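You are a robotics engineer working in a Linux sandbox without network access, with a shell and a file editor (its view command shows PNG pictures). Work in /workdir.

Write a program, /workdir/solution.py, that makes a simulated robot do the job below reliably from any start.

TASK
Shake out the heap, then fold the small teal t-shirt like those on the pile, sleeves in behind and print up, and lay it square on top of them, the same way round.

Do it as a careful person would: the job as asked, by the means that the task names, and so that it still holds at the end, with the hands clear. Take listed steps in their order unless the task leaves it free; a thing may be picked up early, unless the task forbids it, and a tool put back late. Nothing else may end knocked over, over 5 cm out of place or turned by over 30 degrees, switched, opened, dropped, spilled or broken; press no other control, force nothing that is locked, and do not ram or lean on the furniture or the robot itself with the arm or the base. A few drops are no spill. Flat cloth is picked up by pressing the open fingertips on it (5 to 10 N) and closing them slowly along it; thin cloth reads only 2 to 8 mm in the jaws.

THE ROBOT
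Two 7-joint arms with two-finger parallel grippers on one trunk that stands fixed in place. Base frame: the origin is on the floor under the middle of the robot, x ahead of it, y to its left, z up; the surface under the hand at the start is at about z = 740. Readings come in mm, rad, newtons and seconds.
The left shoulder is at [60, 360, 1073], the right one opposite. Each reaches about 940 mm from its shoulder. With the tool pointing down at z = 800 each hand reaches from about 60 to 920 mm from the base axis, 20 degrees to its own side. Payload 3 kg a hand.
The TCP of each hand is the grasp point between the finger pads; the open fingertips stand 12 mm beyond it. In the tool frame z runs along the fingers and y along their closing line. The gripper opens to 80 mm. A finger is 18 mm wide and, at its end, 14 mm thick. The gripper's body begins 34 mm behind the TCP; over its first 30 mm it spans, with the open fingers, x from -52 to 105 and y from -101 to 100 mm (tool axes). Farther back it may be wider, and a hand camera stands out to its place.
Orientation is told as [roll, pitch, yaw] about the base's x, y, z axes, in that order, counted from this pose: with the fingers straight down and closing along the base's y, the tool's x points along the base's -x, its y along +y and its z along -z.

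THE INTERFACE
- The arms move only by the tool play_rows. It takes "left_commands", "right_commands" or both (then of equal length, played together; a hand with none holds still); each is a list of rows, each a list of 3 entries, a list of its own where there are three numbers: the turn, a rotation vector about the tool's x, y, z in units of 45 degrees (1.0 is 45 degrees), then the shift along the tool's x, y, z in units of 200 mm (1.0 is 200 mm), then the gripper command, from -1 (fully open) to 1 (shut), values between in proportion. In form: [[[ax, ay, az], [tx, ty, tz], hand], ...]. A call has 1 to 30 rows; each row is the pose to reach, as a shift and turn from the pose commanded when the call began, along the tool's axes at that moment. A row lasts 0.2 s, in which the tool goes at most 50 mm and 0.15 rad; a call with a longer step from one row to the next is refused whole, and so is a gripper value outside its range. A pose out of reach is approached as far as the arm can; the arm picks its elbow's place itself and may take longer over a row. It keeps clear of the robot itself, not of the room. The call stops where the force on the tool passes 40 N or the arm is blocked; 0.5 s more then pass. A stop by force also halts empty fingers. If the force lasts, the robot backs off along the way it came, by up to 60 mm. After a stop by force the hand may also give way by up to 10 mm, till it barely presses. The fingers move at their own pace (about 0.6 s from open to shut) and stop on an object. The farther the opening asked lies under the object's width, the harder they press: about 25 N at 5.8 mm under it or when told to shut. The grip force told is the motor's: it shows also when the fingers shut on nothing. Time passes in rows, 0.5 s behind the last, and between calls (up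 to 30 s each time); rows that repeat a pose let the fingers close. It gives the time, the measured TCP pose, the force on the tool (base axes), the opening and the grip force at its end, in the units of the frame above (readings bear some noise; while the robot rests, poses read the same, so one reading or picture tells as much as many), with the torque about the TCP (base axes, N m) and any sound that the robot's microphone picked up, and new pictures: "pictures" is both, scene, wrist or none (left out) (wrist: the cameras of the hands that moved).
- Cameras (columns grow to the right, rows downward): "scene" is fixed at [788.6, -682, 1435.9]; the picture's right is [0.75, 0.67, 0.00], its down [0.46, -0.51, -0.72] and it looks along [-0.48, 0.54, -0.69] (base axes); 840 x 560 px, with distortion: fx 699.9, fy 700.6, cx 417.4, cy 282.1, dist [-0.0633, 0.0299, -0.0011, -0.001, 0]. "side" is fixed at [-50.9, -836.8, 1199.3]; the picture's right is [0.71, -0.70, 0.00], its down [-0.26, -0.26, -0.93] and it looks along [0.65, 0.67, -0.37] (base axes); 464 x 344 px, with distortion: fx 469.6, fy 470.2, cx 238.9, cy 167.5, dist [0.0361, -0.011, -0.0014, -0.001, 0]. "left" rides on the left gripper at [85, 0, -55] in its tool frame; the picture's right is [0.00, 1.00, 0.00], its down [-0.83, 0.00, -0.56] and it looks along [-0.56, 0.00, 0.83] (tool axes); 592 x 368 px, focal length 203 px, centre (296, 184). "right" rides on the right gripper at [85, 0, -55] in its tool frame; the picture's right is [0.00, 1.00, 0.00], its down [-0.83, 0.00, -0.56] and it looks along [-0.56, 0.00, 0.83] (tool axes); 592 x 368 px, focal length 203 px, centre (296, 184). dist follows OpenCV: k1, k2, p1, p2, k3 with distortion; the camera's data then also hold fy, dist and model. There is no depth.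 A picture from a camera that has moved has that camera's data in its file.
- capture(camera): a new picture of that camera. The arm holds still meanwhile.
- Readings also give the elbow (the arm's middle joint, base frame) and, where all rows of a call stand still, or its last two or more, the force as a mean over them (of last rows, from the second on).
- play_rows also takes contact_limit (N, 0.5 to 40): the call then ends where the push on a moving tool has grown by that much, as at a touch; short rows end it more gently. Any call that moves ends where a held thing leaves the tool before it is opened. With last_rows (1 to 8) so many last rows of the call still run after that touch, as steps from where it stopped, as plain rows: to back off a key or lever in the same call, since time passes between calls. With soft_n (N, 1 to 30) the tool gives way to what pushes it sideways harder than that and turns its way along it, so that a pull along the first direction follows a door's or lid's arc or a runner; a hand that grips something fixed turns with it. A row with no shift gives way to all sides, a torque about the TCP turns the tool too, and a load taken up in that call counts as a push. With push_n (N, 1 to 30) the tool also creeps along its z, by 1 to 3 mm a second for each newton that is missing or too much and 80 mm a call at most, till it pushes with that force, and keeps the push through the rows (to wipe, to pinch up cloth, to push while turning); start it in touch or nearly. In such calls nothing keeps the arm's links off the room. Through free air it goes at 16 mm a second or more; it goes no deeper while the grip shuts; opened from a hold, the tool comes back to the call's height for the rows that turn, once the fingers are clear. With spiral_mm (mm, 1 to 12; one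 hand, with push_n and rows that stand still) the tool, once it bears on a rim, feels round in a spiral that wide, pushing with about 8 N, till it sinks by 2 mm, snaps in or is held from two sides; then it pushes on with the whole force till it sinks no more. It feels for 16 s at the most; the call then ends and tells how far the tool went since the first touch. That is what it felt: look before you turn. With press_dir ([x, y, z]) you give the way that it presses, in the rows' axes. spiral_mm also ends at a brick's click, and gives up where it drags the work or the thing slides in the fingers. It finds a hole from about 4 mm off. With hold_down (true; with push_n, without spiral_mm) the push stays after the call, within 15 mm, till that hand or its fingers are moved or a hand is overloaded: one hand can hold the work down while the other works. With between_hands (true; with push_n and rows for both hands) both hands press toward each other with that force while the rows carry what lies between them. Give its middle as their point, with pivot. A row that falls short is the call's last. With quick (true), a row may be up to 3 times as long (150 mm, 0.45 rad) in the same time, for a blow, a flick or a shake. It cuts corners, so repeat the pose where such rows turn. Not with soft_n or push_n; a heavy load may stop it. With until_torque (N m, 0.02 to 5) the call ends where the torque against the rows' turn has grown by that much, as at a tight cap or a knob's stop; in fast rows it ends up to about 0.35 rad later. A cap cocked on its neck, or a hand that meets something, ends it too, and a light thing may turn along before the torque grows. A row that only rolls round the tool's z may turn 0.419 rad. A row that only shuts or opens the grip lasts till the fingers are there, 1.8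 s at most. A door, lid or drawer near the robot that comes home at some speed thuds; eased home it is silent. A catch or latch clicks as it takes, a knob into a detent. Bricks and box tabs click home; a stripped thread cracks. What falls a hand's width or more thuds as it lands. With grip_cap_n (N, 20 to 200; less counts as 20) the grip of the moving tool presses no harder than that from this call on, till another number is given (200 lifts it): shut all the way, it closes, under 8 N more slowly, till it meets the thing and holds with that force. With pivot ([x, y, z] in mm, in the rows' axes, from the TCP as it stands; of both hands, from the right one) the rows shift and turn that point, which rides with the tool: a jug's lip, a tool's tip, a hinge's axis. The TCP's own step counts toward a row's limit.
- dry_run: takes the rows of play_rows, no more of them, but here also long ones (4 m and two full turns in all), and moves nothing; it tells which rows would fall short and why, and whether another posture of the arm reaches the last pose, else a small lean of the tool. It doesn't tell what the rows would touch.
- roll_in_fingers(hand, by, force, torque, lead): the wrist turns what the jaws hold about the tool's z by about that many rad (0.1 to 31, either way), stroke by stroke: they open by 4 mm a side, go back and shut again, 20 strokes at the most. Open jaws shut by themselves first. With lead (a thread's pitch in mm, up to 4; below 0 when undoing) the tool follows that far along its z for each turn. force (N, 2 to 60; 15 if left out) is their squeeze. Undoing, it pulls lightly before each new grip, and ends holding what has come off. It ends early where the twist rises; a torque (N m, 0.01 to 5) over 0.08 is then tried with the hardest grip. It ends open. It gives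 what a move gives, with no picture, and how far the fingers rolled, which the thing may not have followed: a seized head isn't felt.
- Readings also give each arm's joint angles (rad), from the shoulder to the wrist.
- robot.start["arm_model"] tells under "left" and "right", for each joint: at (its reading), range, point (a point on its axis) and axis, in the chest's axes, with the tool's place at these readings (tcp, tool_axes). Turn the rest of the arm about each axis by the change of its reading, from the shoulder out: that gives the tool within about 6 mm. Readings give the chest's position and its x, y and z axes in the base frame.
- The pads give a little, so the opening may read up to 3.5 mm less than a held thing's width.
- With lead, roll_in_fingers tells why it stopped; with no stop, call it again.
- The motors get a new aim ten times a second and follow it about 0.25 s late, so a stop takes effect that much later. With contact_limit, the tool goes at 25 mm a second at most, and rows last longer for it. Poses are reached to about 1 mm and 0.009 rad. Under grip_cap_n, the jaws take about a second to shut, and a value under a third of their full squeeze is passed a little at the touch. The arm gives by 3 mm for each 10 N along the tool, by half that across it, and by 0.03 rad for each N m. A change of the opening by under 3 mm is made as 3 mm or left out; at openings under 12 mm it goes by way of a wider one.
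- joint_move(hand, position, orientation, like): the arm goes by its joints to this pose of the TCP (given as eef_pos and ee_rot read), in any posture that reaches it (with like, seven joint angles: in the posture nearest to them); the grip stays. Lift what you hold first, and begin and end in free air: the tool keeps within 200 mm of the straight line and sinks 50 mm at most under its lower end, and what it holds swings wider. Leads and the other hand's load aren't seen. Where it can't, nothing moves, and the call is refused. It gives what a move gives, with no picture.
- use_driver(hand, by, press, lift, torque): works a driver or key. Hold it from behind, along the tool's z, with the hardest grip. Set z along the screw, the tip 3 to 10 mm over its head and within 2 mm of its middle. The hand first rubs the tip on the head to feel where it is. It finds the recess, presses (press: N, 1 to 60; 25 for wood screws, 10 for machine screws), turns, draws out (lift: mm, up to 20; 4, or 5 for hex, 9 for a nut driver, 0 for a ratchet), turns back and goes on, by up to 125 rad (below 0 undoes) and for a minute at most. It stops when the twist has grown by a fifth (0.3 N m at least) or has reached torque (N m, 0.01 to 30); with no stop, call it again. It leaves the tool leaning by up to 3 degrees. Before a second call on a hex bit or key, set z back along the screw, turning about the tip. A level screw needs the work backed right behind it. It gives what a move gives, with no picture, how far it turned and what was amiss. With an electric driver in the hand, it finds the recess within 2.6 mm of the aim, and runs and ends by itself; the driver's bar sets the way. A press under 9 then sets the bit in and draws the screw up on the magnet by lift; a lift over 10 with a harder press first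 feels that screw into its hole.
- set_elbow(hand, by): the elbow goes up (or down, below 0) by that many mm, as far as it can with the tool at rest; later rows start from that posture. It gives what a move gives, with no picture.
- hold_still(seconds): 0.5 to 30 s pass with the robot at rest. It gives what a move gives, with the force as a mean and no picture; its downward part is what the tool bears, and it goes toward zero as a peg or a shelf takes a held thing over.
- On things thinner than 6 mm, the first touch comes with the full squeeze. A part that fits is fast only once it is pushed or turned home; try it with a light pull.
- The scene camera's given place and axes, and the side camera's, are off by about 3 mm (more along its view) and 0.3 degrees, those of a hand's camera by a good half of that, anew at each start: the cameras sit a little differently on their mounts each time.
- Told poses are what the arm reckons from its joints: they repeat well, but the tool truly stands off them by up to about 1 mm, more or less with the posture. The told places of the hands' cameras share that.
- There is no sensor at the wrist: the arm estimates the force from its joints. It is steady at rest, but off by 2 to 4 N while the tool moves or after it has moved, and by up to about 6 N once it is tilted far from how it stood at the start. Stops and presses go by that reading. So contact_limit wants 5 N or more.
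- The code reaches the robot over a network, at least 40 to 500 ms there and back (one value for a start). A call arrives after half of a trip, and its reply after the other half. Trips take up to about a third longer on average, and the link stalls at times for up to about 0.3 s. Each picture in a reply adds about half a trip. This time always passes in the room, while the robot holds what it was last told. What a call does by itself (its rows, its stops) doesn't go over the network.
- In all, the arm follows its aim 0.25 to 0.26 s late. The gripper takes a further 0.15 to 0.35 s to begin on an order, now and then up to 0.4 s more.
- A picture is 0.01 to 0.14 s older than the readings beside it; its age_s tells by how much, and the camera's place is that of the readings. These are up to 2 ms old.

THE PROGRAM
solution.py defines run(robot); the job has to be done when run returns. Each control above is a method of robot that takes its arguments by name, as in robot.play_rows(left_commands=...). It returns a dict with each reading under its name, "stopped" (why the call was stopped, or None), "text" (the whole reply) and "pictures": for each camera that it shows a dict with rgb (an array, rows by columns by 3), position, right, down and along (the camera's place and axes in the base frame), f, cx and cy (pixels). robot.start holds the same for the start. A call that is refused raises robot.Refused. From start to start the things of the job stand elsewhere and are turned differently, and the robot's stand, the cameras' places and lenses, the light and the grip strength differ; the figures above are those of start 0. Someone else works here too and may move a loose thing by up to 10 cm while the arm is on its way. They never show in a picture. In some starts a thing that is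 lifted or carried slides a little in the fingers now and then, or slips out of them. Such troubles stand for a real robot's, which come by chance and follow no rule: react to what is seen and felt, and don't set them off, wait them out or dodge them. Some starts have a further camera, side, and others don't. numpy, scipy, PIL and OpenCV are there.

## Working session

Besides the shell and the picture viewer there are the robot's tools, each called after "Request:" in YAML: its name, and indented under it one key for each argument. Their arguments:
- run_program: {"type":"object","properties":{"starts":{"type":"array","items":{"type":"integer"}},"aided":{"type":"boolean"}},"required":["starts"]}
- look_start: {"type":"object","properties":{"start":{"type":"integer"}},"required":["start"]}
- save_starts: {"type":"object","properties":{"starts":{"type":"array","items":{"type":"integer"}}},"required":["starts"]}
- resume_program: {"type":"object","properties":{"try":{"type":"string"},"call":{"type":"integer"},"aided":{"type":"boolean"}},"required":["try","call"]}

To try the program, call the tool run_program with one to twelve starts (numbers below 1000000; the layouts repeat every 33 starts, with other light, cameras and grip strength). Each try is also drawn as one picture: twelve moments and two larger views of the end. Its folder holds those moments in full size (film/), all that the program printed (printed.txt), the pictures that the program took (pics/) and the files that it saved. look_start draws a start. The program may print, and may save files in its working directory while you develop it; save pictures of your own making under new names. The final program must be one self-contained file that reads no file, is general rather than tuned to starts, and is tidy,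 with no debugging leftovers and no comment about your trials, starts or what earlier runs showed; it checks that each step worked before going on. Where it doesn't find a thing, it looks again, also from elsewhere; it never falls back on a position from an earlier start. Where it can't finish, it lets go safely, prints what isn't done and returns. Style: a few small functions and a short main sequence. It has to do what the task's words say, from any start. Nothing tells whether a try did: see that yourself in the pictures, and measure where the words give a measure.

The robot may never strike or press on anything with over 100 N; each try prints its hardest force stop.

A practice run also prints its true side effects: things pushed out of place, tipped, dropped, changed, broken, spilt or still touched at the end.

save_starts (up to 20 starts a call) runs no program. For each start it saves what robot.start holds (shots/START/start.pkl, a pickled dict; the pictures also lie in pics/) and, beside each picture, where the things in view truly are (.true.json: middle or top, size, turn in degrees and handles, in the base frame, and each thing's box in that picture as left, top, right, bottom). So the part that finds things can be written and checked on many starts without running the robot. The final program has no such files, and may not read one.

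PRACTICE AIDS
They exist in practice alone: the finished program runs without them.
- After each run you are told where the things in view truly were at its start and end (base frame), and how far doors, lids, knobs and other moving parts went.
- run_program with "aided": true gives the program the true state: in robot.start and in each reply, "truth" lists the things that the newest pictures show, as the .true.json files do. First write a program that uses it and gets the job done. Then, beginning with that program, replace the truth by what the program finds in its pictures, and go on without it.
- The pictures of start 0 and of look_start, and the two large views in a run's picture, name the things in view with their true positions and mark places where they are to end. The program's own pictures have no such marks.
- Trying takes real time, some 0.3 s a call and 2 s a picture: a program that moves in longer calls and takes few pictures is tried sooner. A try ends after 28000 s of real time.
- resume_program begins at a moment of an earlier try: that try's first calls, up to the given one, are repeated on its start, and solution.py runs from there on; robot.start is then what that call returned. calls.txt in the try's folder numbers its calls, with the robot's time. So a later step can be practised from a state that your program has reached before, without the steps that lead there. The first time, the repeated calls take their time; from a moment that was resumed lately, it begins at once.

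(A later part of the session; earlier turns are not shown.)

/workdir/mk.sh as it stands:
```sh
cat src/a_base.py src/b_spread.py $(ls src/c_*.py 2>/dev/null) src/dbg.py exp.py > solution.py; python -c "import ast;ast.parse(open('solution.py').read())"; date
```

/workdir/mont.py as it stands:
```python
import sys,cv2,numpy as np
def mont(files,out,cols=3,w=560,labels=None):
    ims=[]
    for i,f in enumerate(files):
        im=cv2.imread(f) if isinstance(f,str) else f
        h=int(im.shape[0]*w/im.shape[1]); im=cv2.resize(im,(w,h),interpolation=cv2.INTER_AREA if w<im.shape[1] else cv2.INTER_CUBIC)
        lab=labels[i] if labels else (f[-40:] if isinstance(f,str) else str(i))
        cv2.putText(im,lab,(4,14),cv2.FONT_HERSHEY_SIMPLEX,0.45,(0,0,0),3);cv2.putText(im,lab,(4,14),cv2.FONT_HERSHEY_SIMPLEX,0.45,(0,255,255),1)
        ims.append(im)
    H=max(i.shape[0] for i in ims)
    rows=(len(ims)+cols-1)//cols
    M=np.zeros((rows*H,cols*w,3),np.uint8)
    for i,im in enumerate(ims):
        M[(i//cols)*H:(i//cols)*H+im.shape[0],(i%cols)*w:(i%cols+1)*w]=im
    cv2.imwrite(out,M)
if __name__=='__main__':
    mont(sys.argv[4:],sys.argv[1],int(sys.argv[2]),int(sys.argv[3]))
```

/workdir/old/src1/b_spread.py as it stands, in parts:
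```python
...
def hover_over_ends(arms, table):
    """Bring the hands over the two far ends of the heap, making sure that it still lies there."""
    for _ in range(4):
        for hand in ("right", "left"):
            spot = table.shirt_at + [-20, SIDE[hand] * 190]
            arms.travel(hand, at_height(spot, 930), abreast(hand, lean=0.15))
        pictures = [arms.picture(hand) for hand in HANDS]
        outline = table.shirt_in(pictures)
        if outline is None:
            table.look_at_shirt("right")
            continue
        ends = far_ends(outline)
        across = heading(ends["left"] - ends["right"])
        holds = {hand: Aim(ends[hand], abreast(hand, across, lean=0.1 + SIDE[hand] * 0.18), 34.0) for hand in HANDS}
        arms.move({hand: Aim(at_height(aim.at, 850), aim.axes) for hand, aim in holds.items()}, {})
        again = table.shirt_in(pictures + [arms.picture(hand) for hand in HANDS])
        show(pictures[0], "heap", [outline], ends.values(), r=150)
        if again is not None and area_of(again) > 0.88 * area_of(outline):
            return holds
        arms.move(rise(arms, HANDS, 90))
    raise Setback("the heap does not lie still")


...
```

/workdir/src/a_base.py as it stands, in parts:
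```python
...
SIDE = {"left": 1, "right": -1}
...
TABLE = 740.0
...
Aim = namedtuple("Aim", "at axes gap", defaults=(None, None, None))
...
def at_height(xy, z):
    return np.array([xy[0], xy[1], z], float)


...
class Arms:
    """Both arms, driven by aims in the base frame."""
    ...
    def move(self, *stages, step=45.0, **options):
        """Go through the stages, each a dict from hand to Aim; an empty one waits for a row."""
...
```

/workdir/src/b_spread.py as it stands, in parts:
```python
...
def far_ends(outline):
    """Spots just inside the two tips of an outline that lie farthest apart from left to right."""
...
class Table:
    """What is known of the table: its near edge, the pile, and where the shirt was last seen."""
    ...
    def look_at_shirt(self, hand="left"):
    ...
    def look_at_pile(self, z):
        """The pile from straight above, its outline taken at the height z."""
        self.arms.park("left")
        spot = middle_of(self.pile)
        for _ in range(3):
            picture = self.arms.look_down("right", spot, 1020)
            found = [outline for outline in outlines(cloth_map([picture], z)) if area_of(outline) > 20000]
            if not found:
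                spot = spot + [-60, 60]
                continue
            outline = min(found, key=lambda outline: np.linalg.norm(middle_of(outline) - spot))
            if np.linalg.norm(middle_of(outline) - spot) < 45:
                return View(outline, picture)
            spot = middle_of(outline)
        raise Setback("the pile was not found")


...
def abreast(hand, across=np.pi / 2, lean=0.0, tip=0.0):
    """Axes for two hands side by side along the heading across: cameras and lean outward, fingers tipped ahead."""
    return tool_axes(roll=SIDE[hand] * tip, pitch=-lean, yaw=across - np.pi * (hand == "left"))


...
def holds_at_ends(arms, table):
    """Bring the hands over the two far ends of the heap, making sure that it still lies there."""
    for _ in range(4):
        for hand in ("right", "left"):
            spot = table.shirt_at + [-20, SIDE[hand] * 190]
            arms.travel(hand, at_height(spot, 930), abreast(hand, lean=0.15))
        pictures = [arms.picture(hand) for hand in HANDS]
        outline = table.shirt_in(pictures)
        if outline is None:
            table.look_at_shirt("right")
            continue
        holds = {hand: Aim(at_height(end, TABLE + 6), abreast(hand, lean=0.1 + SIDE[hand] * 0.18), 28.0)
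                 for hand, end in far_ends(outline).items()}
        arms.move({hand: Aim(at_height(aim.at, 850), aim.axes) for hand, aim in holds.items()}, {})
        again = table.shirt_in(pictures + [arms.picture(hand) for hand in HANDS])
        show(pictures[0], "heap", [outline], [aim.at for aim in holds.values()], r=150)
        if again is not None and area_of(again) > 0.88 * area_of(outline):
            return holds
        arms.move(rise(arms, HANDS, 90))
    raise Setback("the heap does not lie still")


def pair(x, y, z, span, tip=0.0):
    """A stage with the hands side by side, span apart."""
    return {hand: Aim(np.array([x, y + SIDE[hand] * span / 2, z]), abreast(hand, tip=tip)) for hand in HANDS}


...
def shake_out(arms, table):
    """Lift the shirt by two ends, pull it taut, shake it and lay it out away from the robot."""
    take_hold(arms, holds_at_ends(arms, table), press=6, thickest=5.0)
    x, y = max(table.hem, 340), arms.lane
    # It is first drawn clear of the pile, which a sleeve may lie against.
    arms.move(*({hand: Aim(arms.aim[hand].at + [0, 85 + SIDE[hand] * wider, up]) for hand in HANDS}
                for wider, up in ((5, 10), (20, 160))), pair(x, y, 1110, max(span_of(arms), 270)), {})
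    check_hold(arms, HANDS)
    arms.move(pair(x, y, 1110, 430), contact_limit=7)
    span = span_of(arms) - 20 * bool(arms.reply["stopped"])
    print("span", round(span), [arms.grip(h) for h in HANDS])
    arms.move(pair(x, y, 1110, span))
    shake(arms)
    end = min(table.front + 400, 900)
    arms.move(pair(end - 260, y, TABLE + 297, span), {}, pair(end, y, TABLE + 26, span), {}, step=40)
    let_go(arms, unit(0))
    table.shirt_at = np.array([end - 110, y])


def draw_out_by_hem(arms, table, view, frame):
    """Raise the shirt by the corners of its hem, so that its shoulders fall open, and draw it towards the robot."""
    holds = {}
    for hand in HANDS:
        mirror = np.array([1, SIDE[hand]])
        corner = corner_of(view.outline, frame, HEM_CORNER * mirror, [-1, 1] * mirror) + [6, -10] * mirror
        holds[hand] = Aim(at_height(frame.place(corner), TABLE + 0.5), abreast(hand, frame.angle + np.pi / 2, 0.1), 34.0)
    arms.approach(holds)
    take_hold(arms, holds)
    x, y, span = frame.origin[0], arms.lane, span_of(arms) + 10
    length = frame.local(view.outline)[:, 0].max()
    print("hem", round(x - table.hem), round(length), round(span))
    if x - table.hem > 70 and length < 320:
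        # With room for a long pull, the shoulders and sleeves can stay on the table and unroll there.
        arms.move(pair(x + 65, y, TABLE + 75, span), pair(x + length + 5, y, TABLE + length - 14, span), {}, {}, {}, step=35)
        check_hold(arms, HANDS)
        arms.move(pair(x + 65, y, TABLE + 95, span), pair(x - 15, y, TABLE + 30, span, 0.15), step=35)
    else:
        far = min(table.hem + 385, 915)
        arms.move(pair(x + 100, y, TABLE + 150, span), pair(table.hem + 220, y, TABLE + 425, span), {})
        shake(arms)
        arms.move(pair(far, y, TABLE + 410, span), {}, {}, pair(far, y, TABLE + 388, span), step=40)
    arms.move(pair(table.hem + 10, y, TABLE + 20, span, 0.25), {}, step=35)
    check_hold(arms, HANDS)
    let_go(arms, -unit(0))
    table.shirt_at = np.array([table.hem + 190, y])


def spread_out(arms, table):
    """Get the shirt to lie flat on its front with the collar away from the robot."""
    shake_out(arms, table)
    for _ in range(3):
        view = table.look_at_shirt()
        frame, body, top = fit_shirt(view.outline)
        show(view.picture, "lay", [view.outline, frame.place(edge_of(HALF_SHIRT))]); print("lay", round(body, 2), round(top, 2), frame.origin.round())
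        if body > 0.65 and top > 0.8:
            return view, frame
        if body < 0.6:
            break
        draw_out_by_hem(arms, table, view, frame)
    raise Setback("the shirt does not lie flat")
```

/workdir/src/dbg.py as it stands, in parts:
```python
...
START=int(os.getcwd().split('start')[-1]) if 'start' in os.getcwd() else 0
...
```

View /workdir/tmp/a.png

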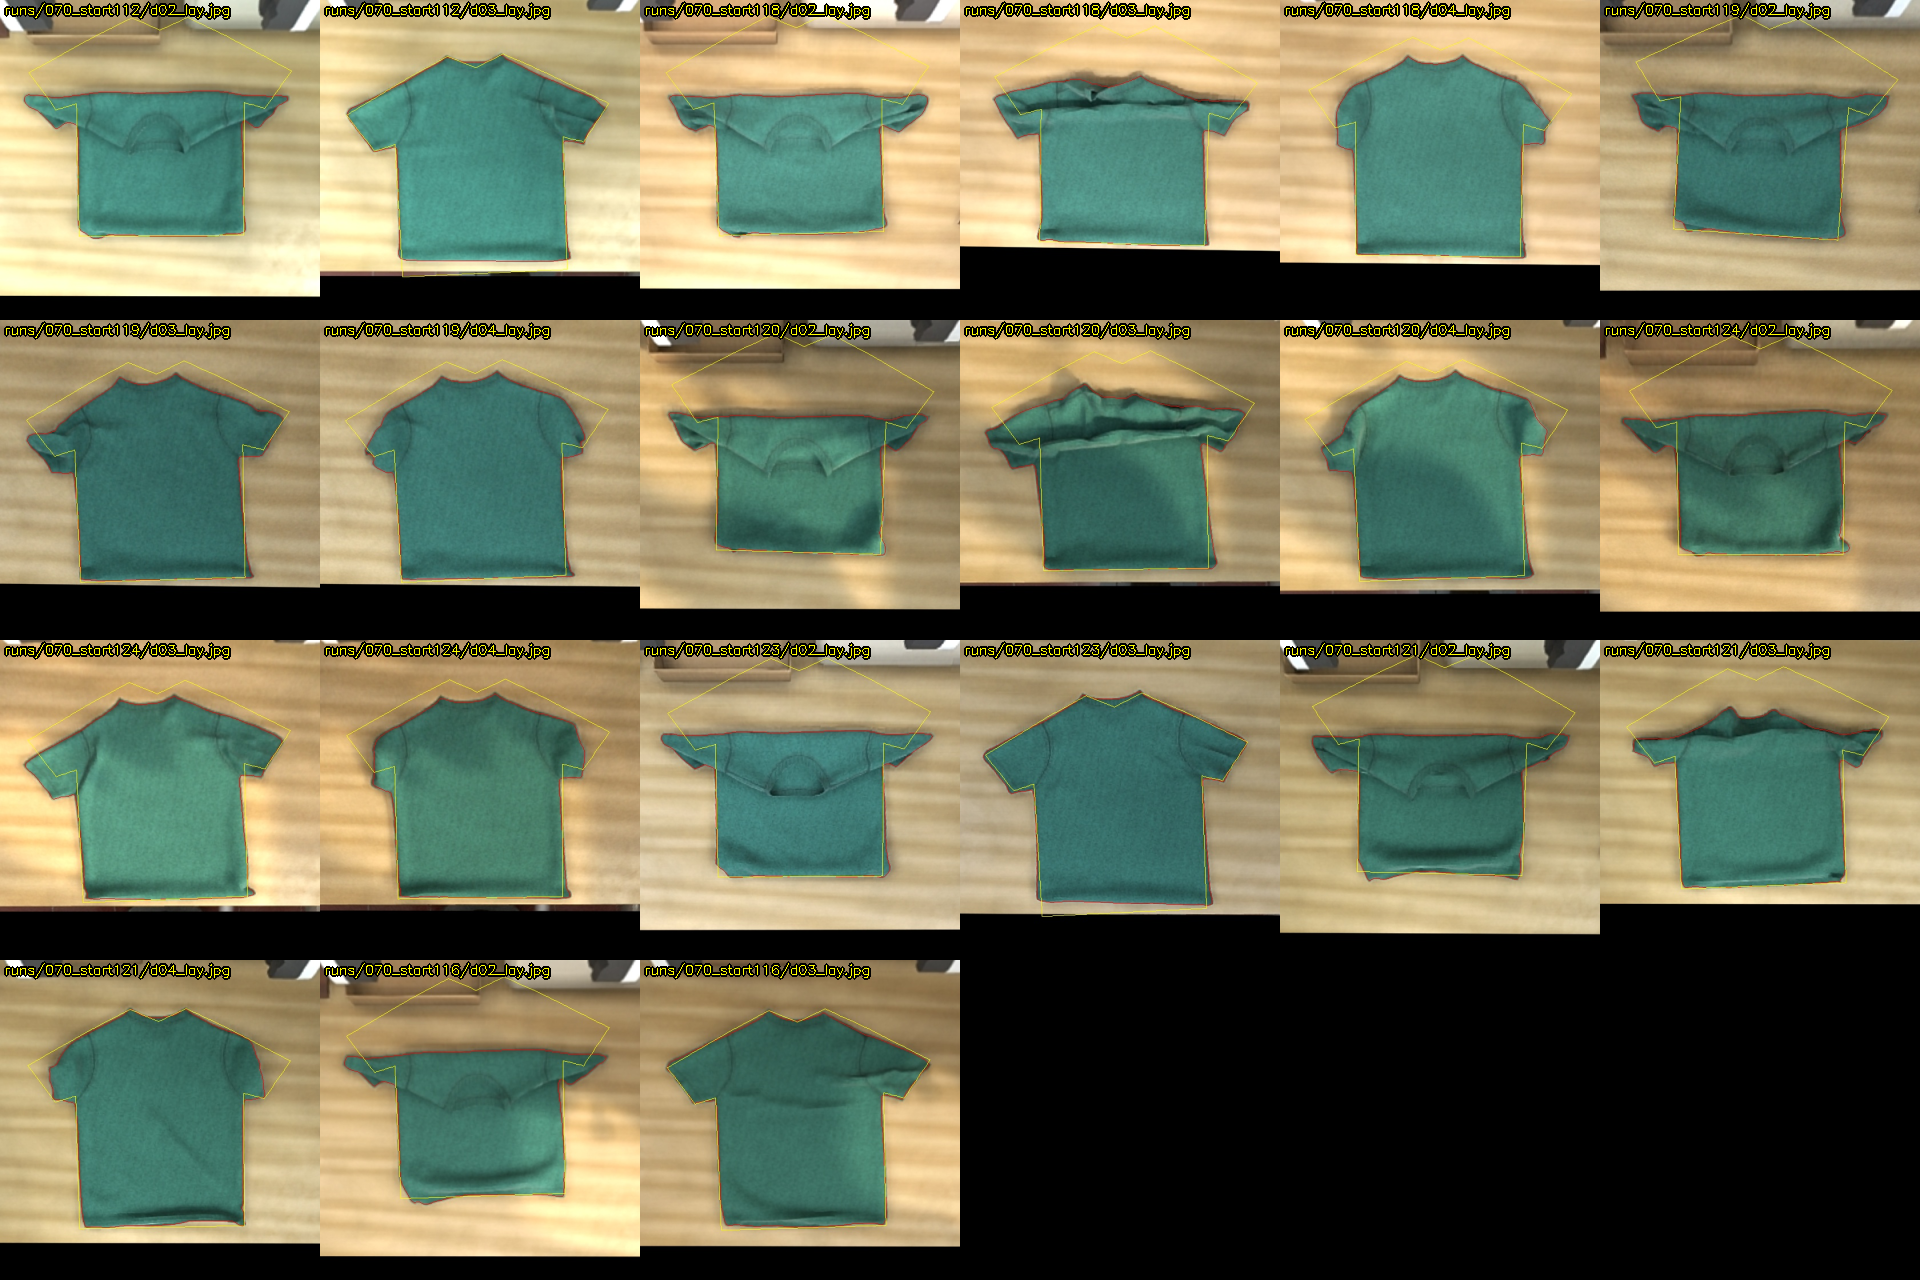

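```bash
cd /workdir && f=$(ls runs/056_*/solution.py | head -1); sed -n '/^def shake_out/,/^def spread_out/p' $f; ls runs | grep ^056; python mont.py tmp/a.png 6 320 $(ls runs/056_*/d02*.jpg) $(for s in 114 115 122 117; do ls runs/070_start$s/d0[12]*.jpg; done)
```

```text
def shake_out(arms, table):
    """Lift the shirt by two ends, pull it taut, shake it and lay it out away from the robot."""
    take_hold(arms, holds_at_ends(arms, table), press=6, thickest=5.0)
    x, y = max(table.hem, 340), table.lane
    # It is first drawn clear of the pile, which a sleeve may lie against.
    arms.move(*({hand: Aim(arms.aim[hand].at + [0, 85 + SIDE[hand] * wider, up]) for hand in HANDS}
                for wider, up in ((5, 10), (20, 160))), pair(x, y, 1110, max(span_of(arms), 270)), {})
    check_hold(arms, HANDS)
    arms.move(pair(x, y, 1110, 430), contact_limit=7)
    span = span_of(arms) - 20 * bool(arms.reply["stopped"])
    print("span", round(span), [arms.grip(h) for h in HANDS])
    arms.move(pair(x, y, 1110, span))
    shake(arms)
    arms.move(pair(table.front + 45, y, TABLE + 297, span), {}, pair(table.front + 305, y, TABLE + 26, span), {}, step=40)
    let_go(arms, HANDS, unit(0))
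    table.shirt_at = np.array([table.front + 190, y])


def draw_out_by_hem(arms, table, view, frame):
    """Hang the shirt from the corners of its hem and lay it down towards the robot, collar first."""
    holds = {}
    for hand in HANDS:
        mirror = np.array([1, SIDE[hand]])
        corner = corner_of(view.outline, frame, HEM_CORNER * mirror, [-1, 1] * mirror) + [8, -12] * mirror
        holds[hand] = Aim(at_height(frame.place(corner), TABLE + 0.5), abreast(hand, frame.angle + np.pi / 2, 0.1), 36.0)
        arms.travel(hand, at_height(holds[hand].at, 860), holds[hand].axes)
    take_hold(arms, holds)
    x, y, span = table.hem, table.lane, span_of(arms) + 4
    arms.move(pair(x + 100, y, TABLE + 150, span), pair(x + 220, y, TABLE + 425, span), {})
    shake(arms)
    far = min(x + 385, 915)
    arms.move(pair(far, y, TABLE + 410, span), {}, {}, pair(far, y, TABLE + 388, span), pair(x + 8, y, TABLE + 22, span), {}, step=40)
    check_hold(arms, HANDS)
    let_go(arms, HANDS, -unit(0))
    table.shirt_at = np.array([x + 190, y])


def spread_out(arms, table):
056_start100
056_start101
056_start102
056_start103
056_start104
056_start105
056_start106
056_start107
056_start108
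056_start109
056_start110
056_start111
```

View /workdir/tmp/a.png

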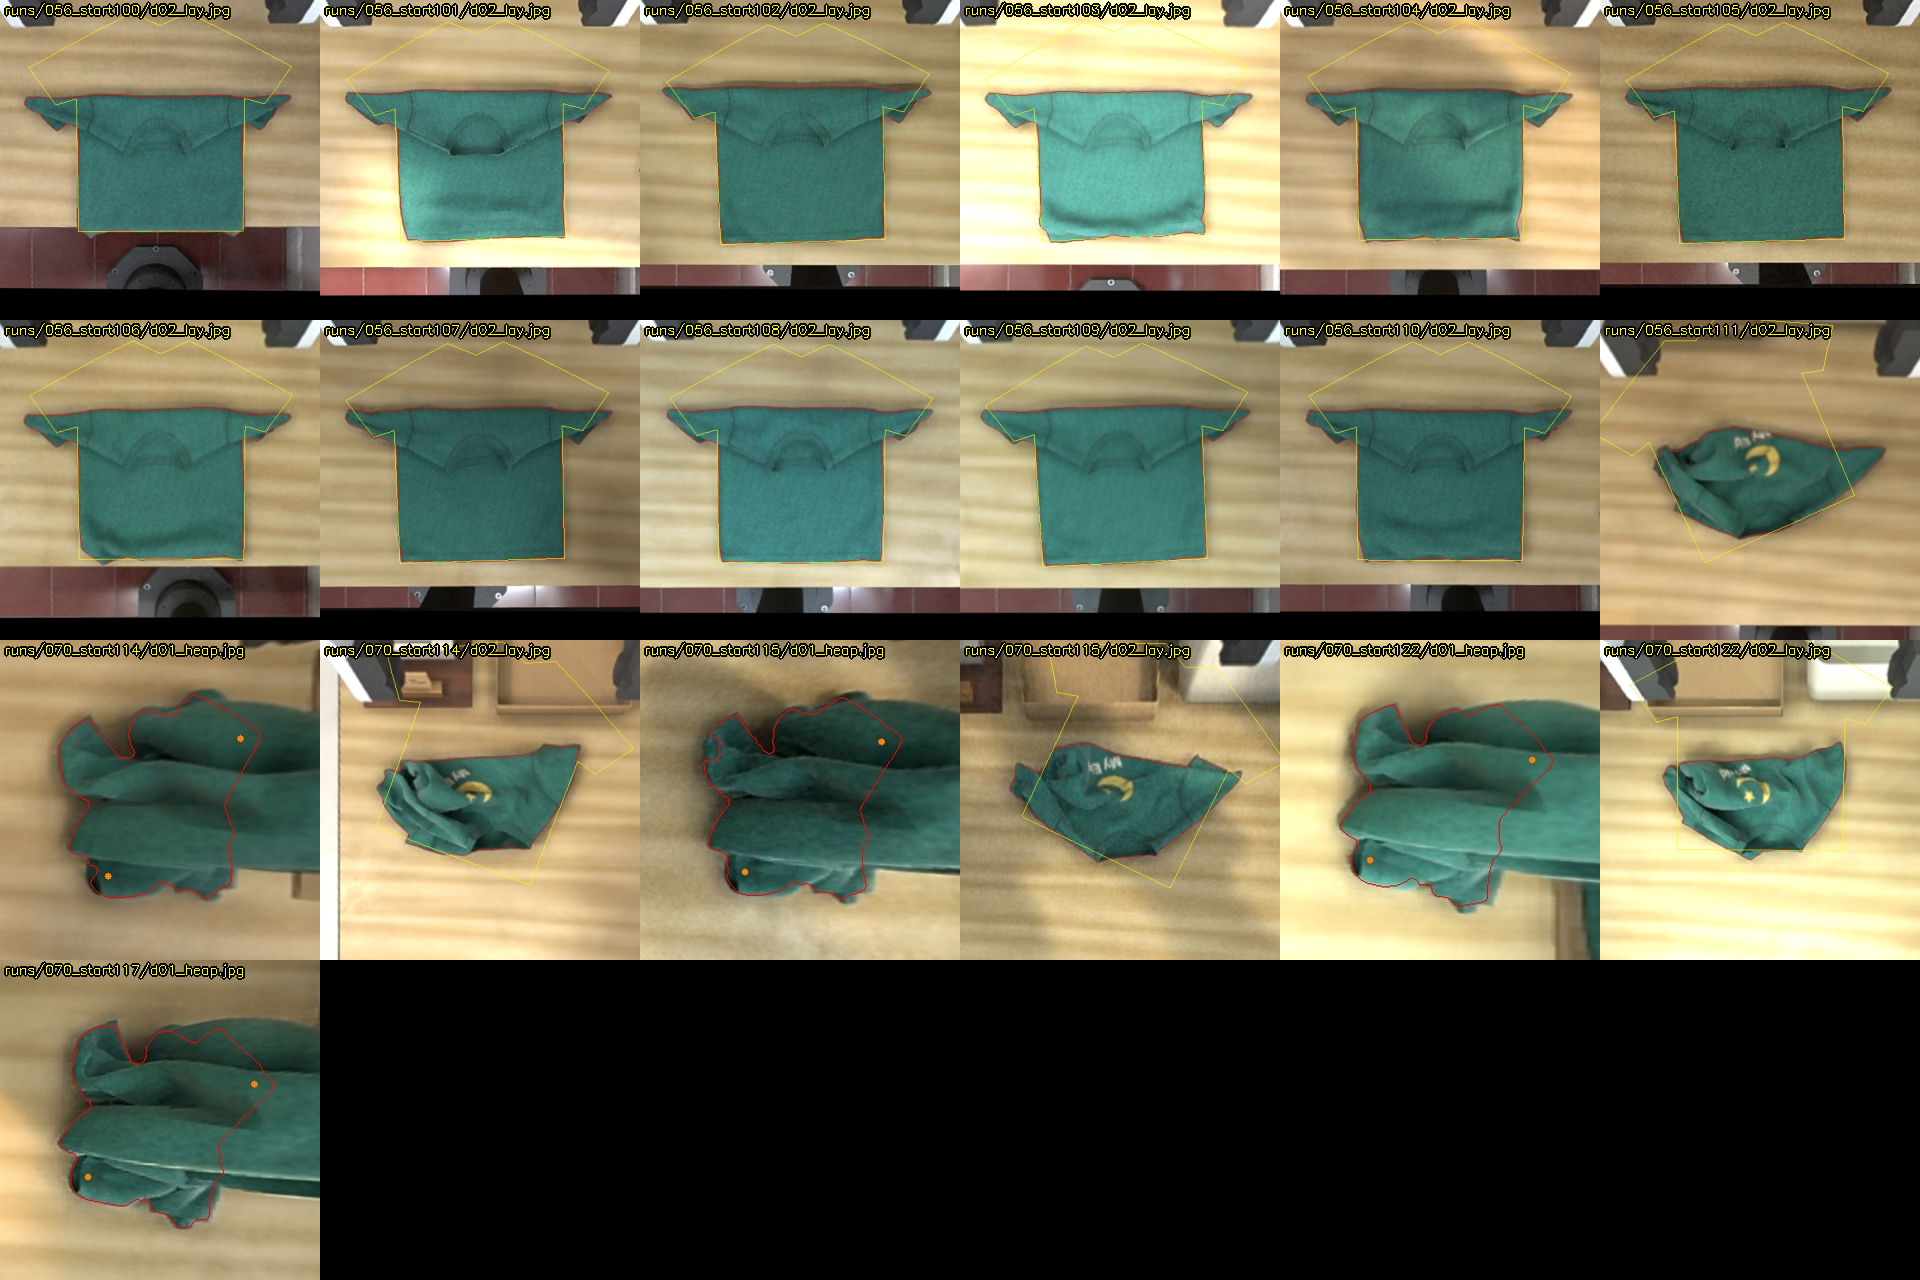

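```bash
cd /workdir && python mont.py tmp/a.png 6 320 $(ls runs/056_*/d01*.jpg) $(ls runs/070_*/d01*.jpg); grep -h -o "grip [0-9.]* [0-9.]*; \(grip [0-9. ]*; \)*span.*" runs/056_*/printed.txt runs/070_*/printed.txt; ls runs/070_start114 runs/070_start114/pics; head -40 runs/070_start114/calls.txt | cut -c1-150
```

```text
grip 3.1 3.2; span 432 [3.1, 3.2]
grip 2.3 3.0; span 358 [2.3, 3.0]
grip 2.6 2.2; span 343 [2.6, 2.2]
grip 2.4 2.8; span 428 [2.4, 2.8]
grip 2.9 2.9; span 431 [2.9, 2.9]
grip 2.4 2.4; span 430 [2.4, 2.4]
grip 2.0 2.2; span 428 [2.0, 2.2]
grip 2.2 3.2; span 427 [2.2, 3.2]
grip 1.8 2.0; span 427 [1.8, 2.0]
grip 3.0 3.0; span 371 [2.8, 3.0]
grip 2.4 3.4; span 430 [2.4, 3.4]
grip 1.9 2.7; span 430 [1.9, 2.7]
runs/070_start114:
calls.txt
d01_heap.jpg
d02_lay.jpg
film
film.png
pics
printed.txt
solution.py

runs/070_start114/pics:
000_left.json
000_left.png
000_right.json
000_right.png
000_scene.json
000_scene.png
000_side.json
000_side.png
004_left.json
004_left.png
009_right.json
009_right.png
011_right.json
011_right.png
015_left.json
015_left.png
016_right.json
016_right.png
019_left.json
019_left.png
020_right.json
020_right.png
036_left.json
036_left.png
1 1.3 s joint_move
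2 2.9 s joint_move
3 3.7 s play_rows
4 3.8 s capture
5 6.4 s joint_move
6 8.2 s joint_move
7 9.1 s play_rows
8 9.2 s capture
9 10.8 s joint_move
10 11.0 s capture
11 15.2 s joint_move
12 18.3 s joint_move
13 18.4 s capture
14 18.6 s capture
15 20.5 s play_rows
16 20.6 s capture
17 20.8 s capture
18 23.1 s play_rows
19 26.6 s play_rows
20 30.8 s play_rows
21 34.1 s play_rows
22 34.9 s play_rows
23 36.8 s play_rows
24 40.2 s play_rows
25 42.3 s play_rows
26 44.7 s joint_move
27 48.2 s joint_move
28 49.9 s play_rows
29 50.0 s capture
```

View /workdir/tmp/a.png

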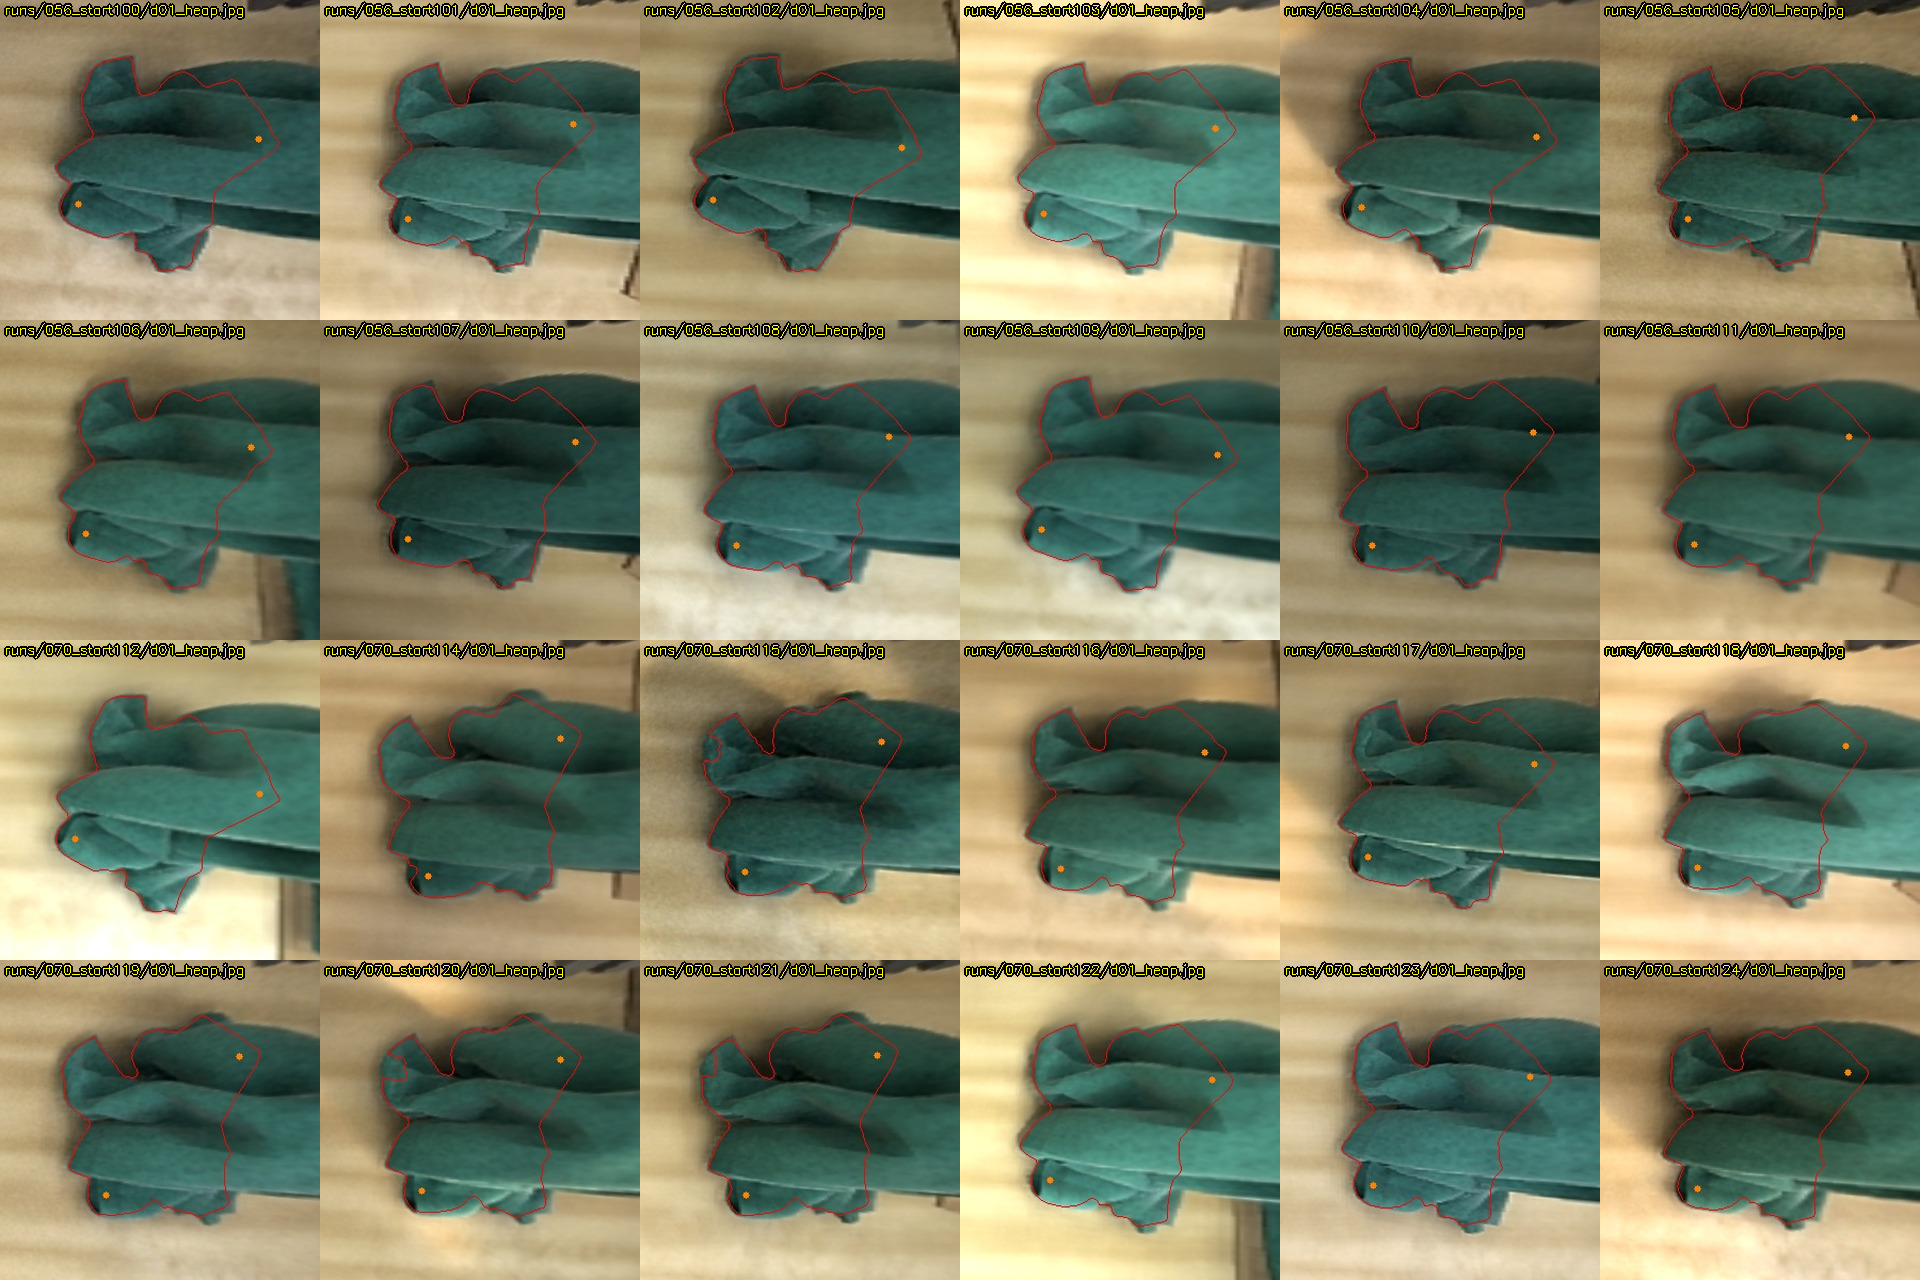

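```bash
cd /workdir && python - <<'E'
import cv2,numpy as np
rows=[]
for s in (114,122,119):
    import glob
    fs=sorted(glob.glob(f'runs/070_start{s}/pics/0[12]*_left.png'))[:2]
    ims=[]
    for f in fs:
        im=cv2.imread(f)[20:300,130:470]; ims.append(cv2.resize(np.clip(im*1.5,0,255).astype(np.uint8),None,fx=1.8,fy=1.8,interpolation=cv2.INTER_CUBIC))
    rows.append(np.vstack(ims))
cv2.imwrite('tmp/a.png',np.hstack(rows))
E
```

```text
(no output)
```

View /workdir/tmp/a.png

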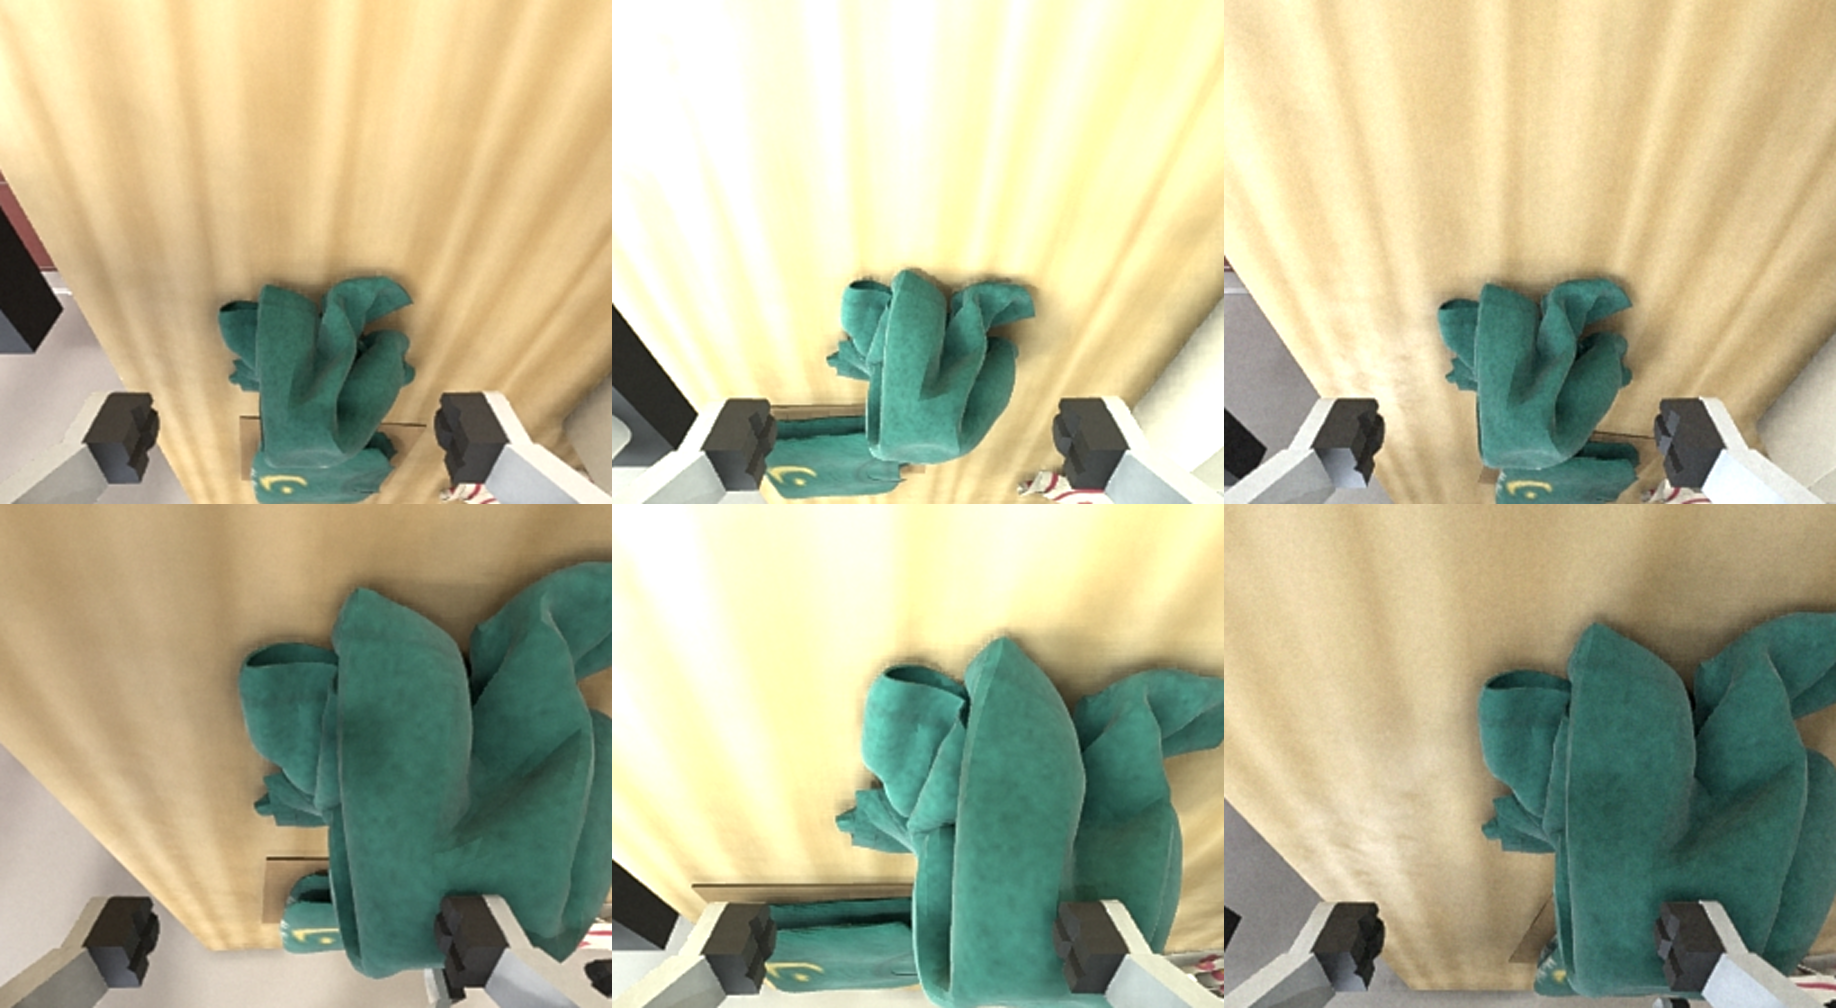

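```bash
cd /workdir && python - <<'E'
import re
p='src/b_spread.py'; s=open(p).read()
s=s.replace("""        holds = {hand: Aim(at_height(end, TABLE + 6), abreast(hand, lean=0.1 + SIDE[hand] * 0.18), 28.0)
                 for hand, end in far_ends(outline).items()}
""","""        ends = far_ends(outline)
        # The near end is taken by its outer half, so that the far finger stays clear of the folds beside it.
        near = min(ends, key=lambda hand: ends[hand][0])
        holds = {hand: Aim(at_height(end - [10 * (hand == near), 0], TABLE + 6),
                           abreast(hand, lean=0.1 + SIDE[hand] * 0.18), 25.0) for hand, end in ends.items()}
""")
s=s.replace("""    x, y = max(table.hem, 340), arms.lane
""","""    end = min(table.front + 410, 865)
    x, y = end - 350, arms.lane
""")
s=s.replace("""    end = min(table.front + 400, 900)
    arms.move(pair(end - 260, y, TABLE + 297, span), {}, pair(end, y, TABLE + 26, span), {}, step=40)
""","""    # The hem meets the table at a slant, so that it trails and does not curl under.
    arms.move(pair(x, y, TABLE + 335, span), {}, pair(x + 115, y, TABLE + 268, span), pair(end, y, TABLE + 26, span), {}, step=35)
""")
s=s.replace("pair(x + length + 5, y, TABLE + length - 14, span)","pair(x + length + 5, y, TABLE + length + (-14, 5, 25)[START % 3], span)")
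s=s.replace("""    for _ in range(3):
        view = table.look_at_shirt()
        frame, body, top""","""    for tries_left in (1, 0):
        view = table.look_at_shirt()
        frame, body, top""").replace("if body < 0.6:\n            break","if body < 0.6 or not tries_left:\n            break")
open(p,'w').write(s)
E
cat > exp.py <<'E'

@guarded
def run(robot):
    arms = Arms(robot)
    table = Table(arms); print('front',table.front,'lane',arms.lane, 'v',START%3)
    view, frame = spread_out(arms, table)
E
sh mk.sh
```

```text
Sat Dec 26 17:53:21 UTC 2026
```

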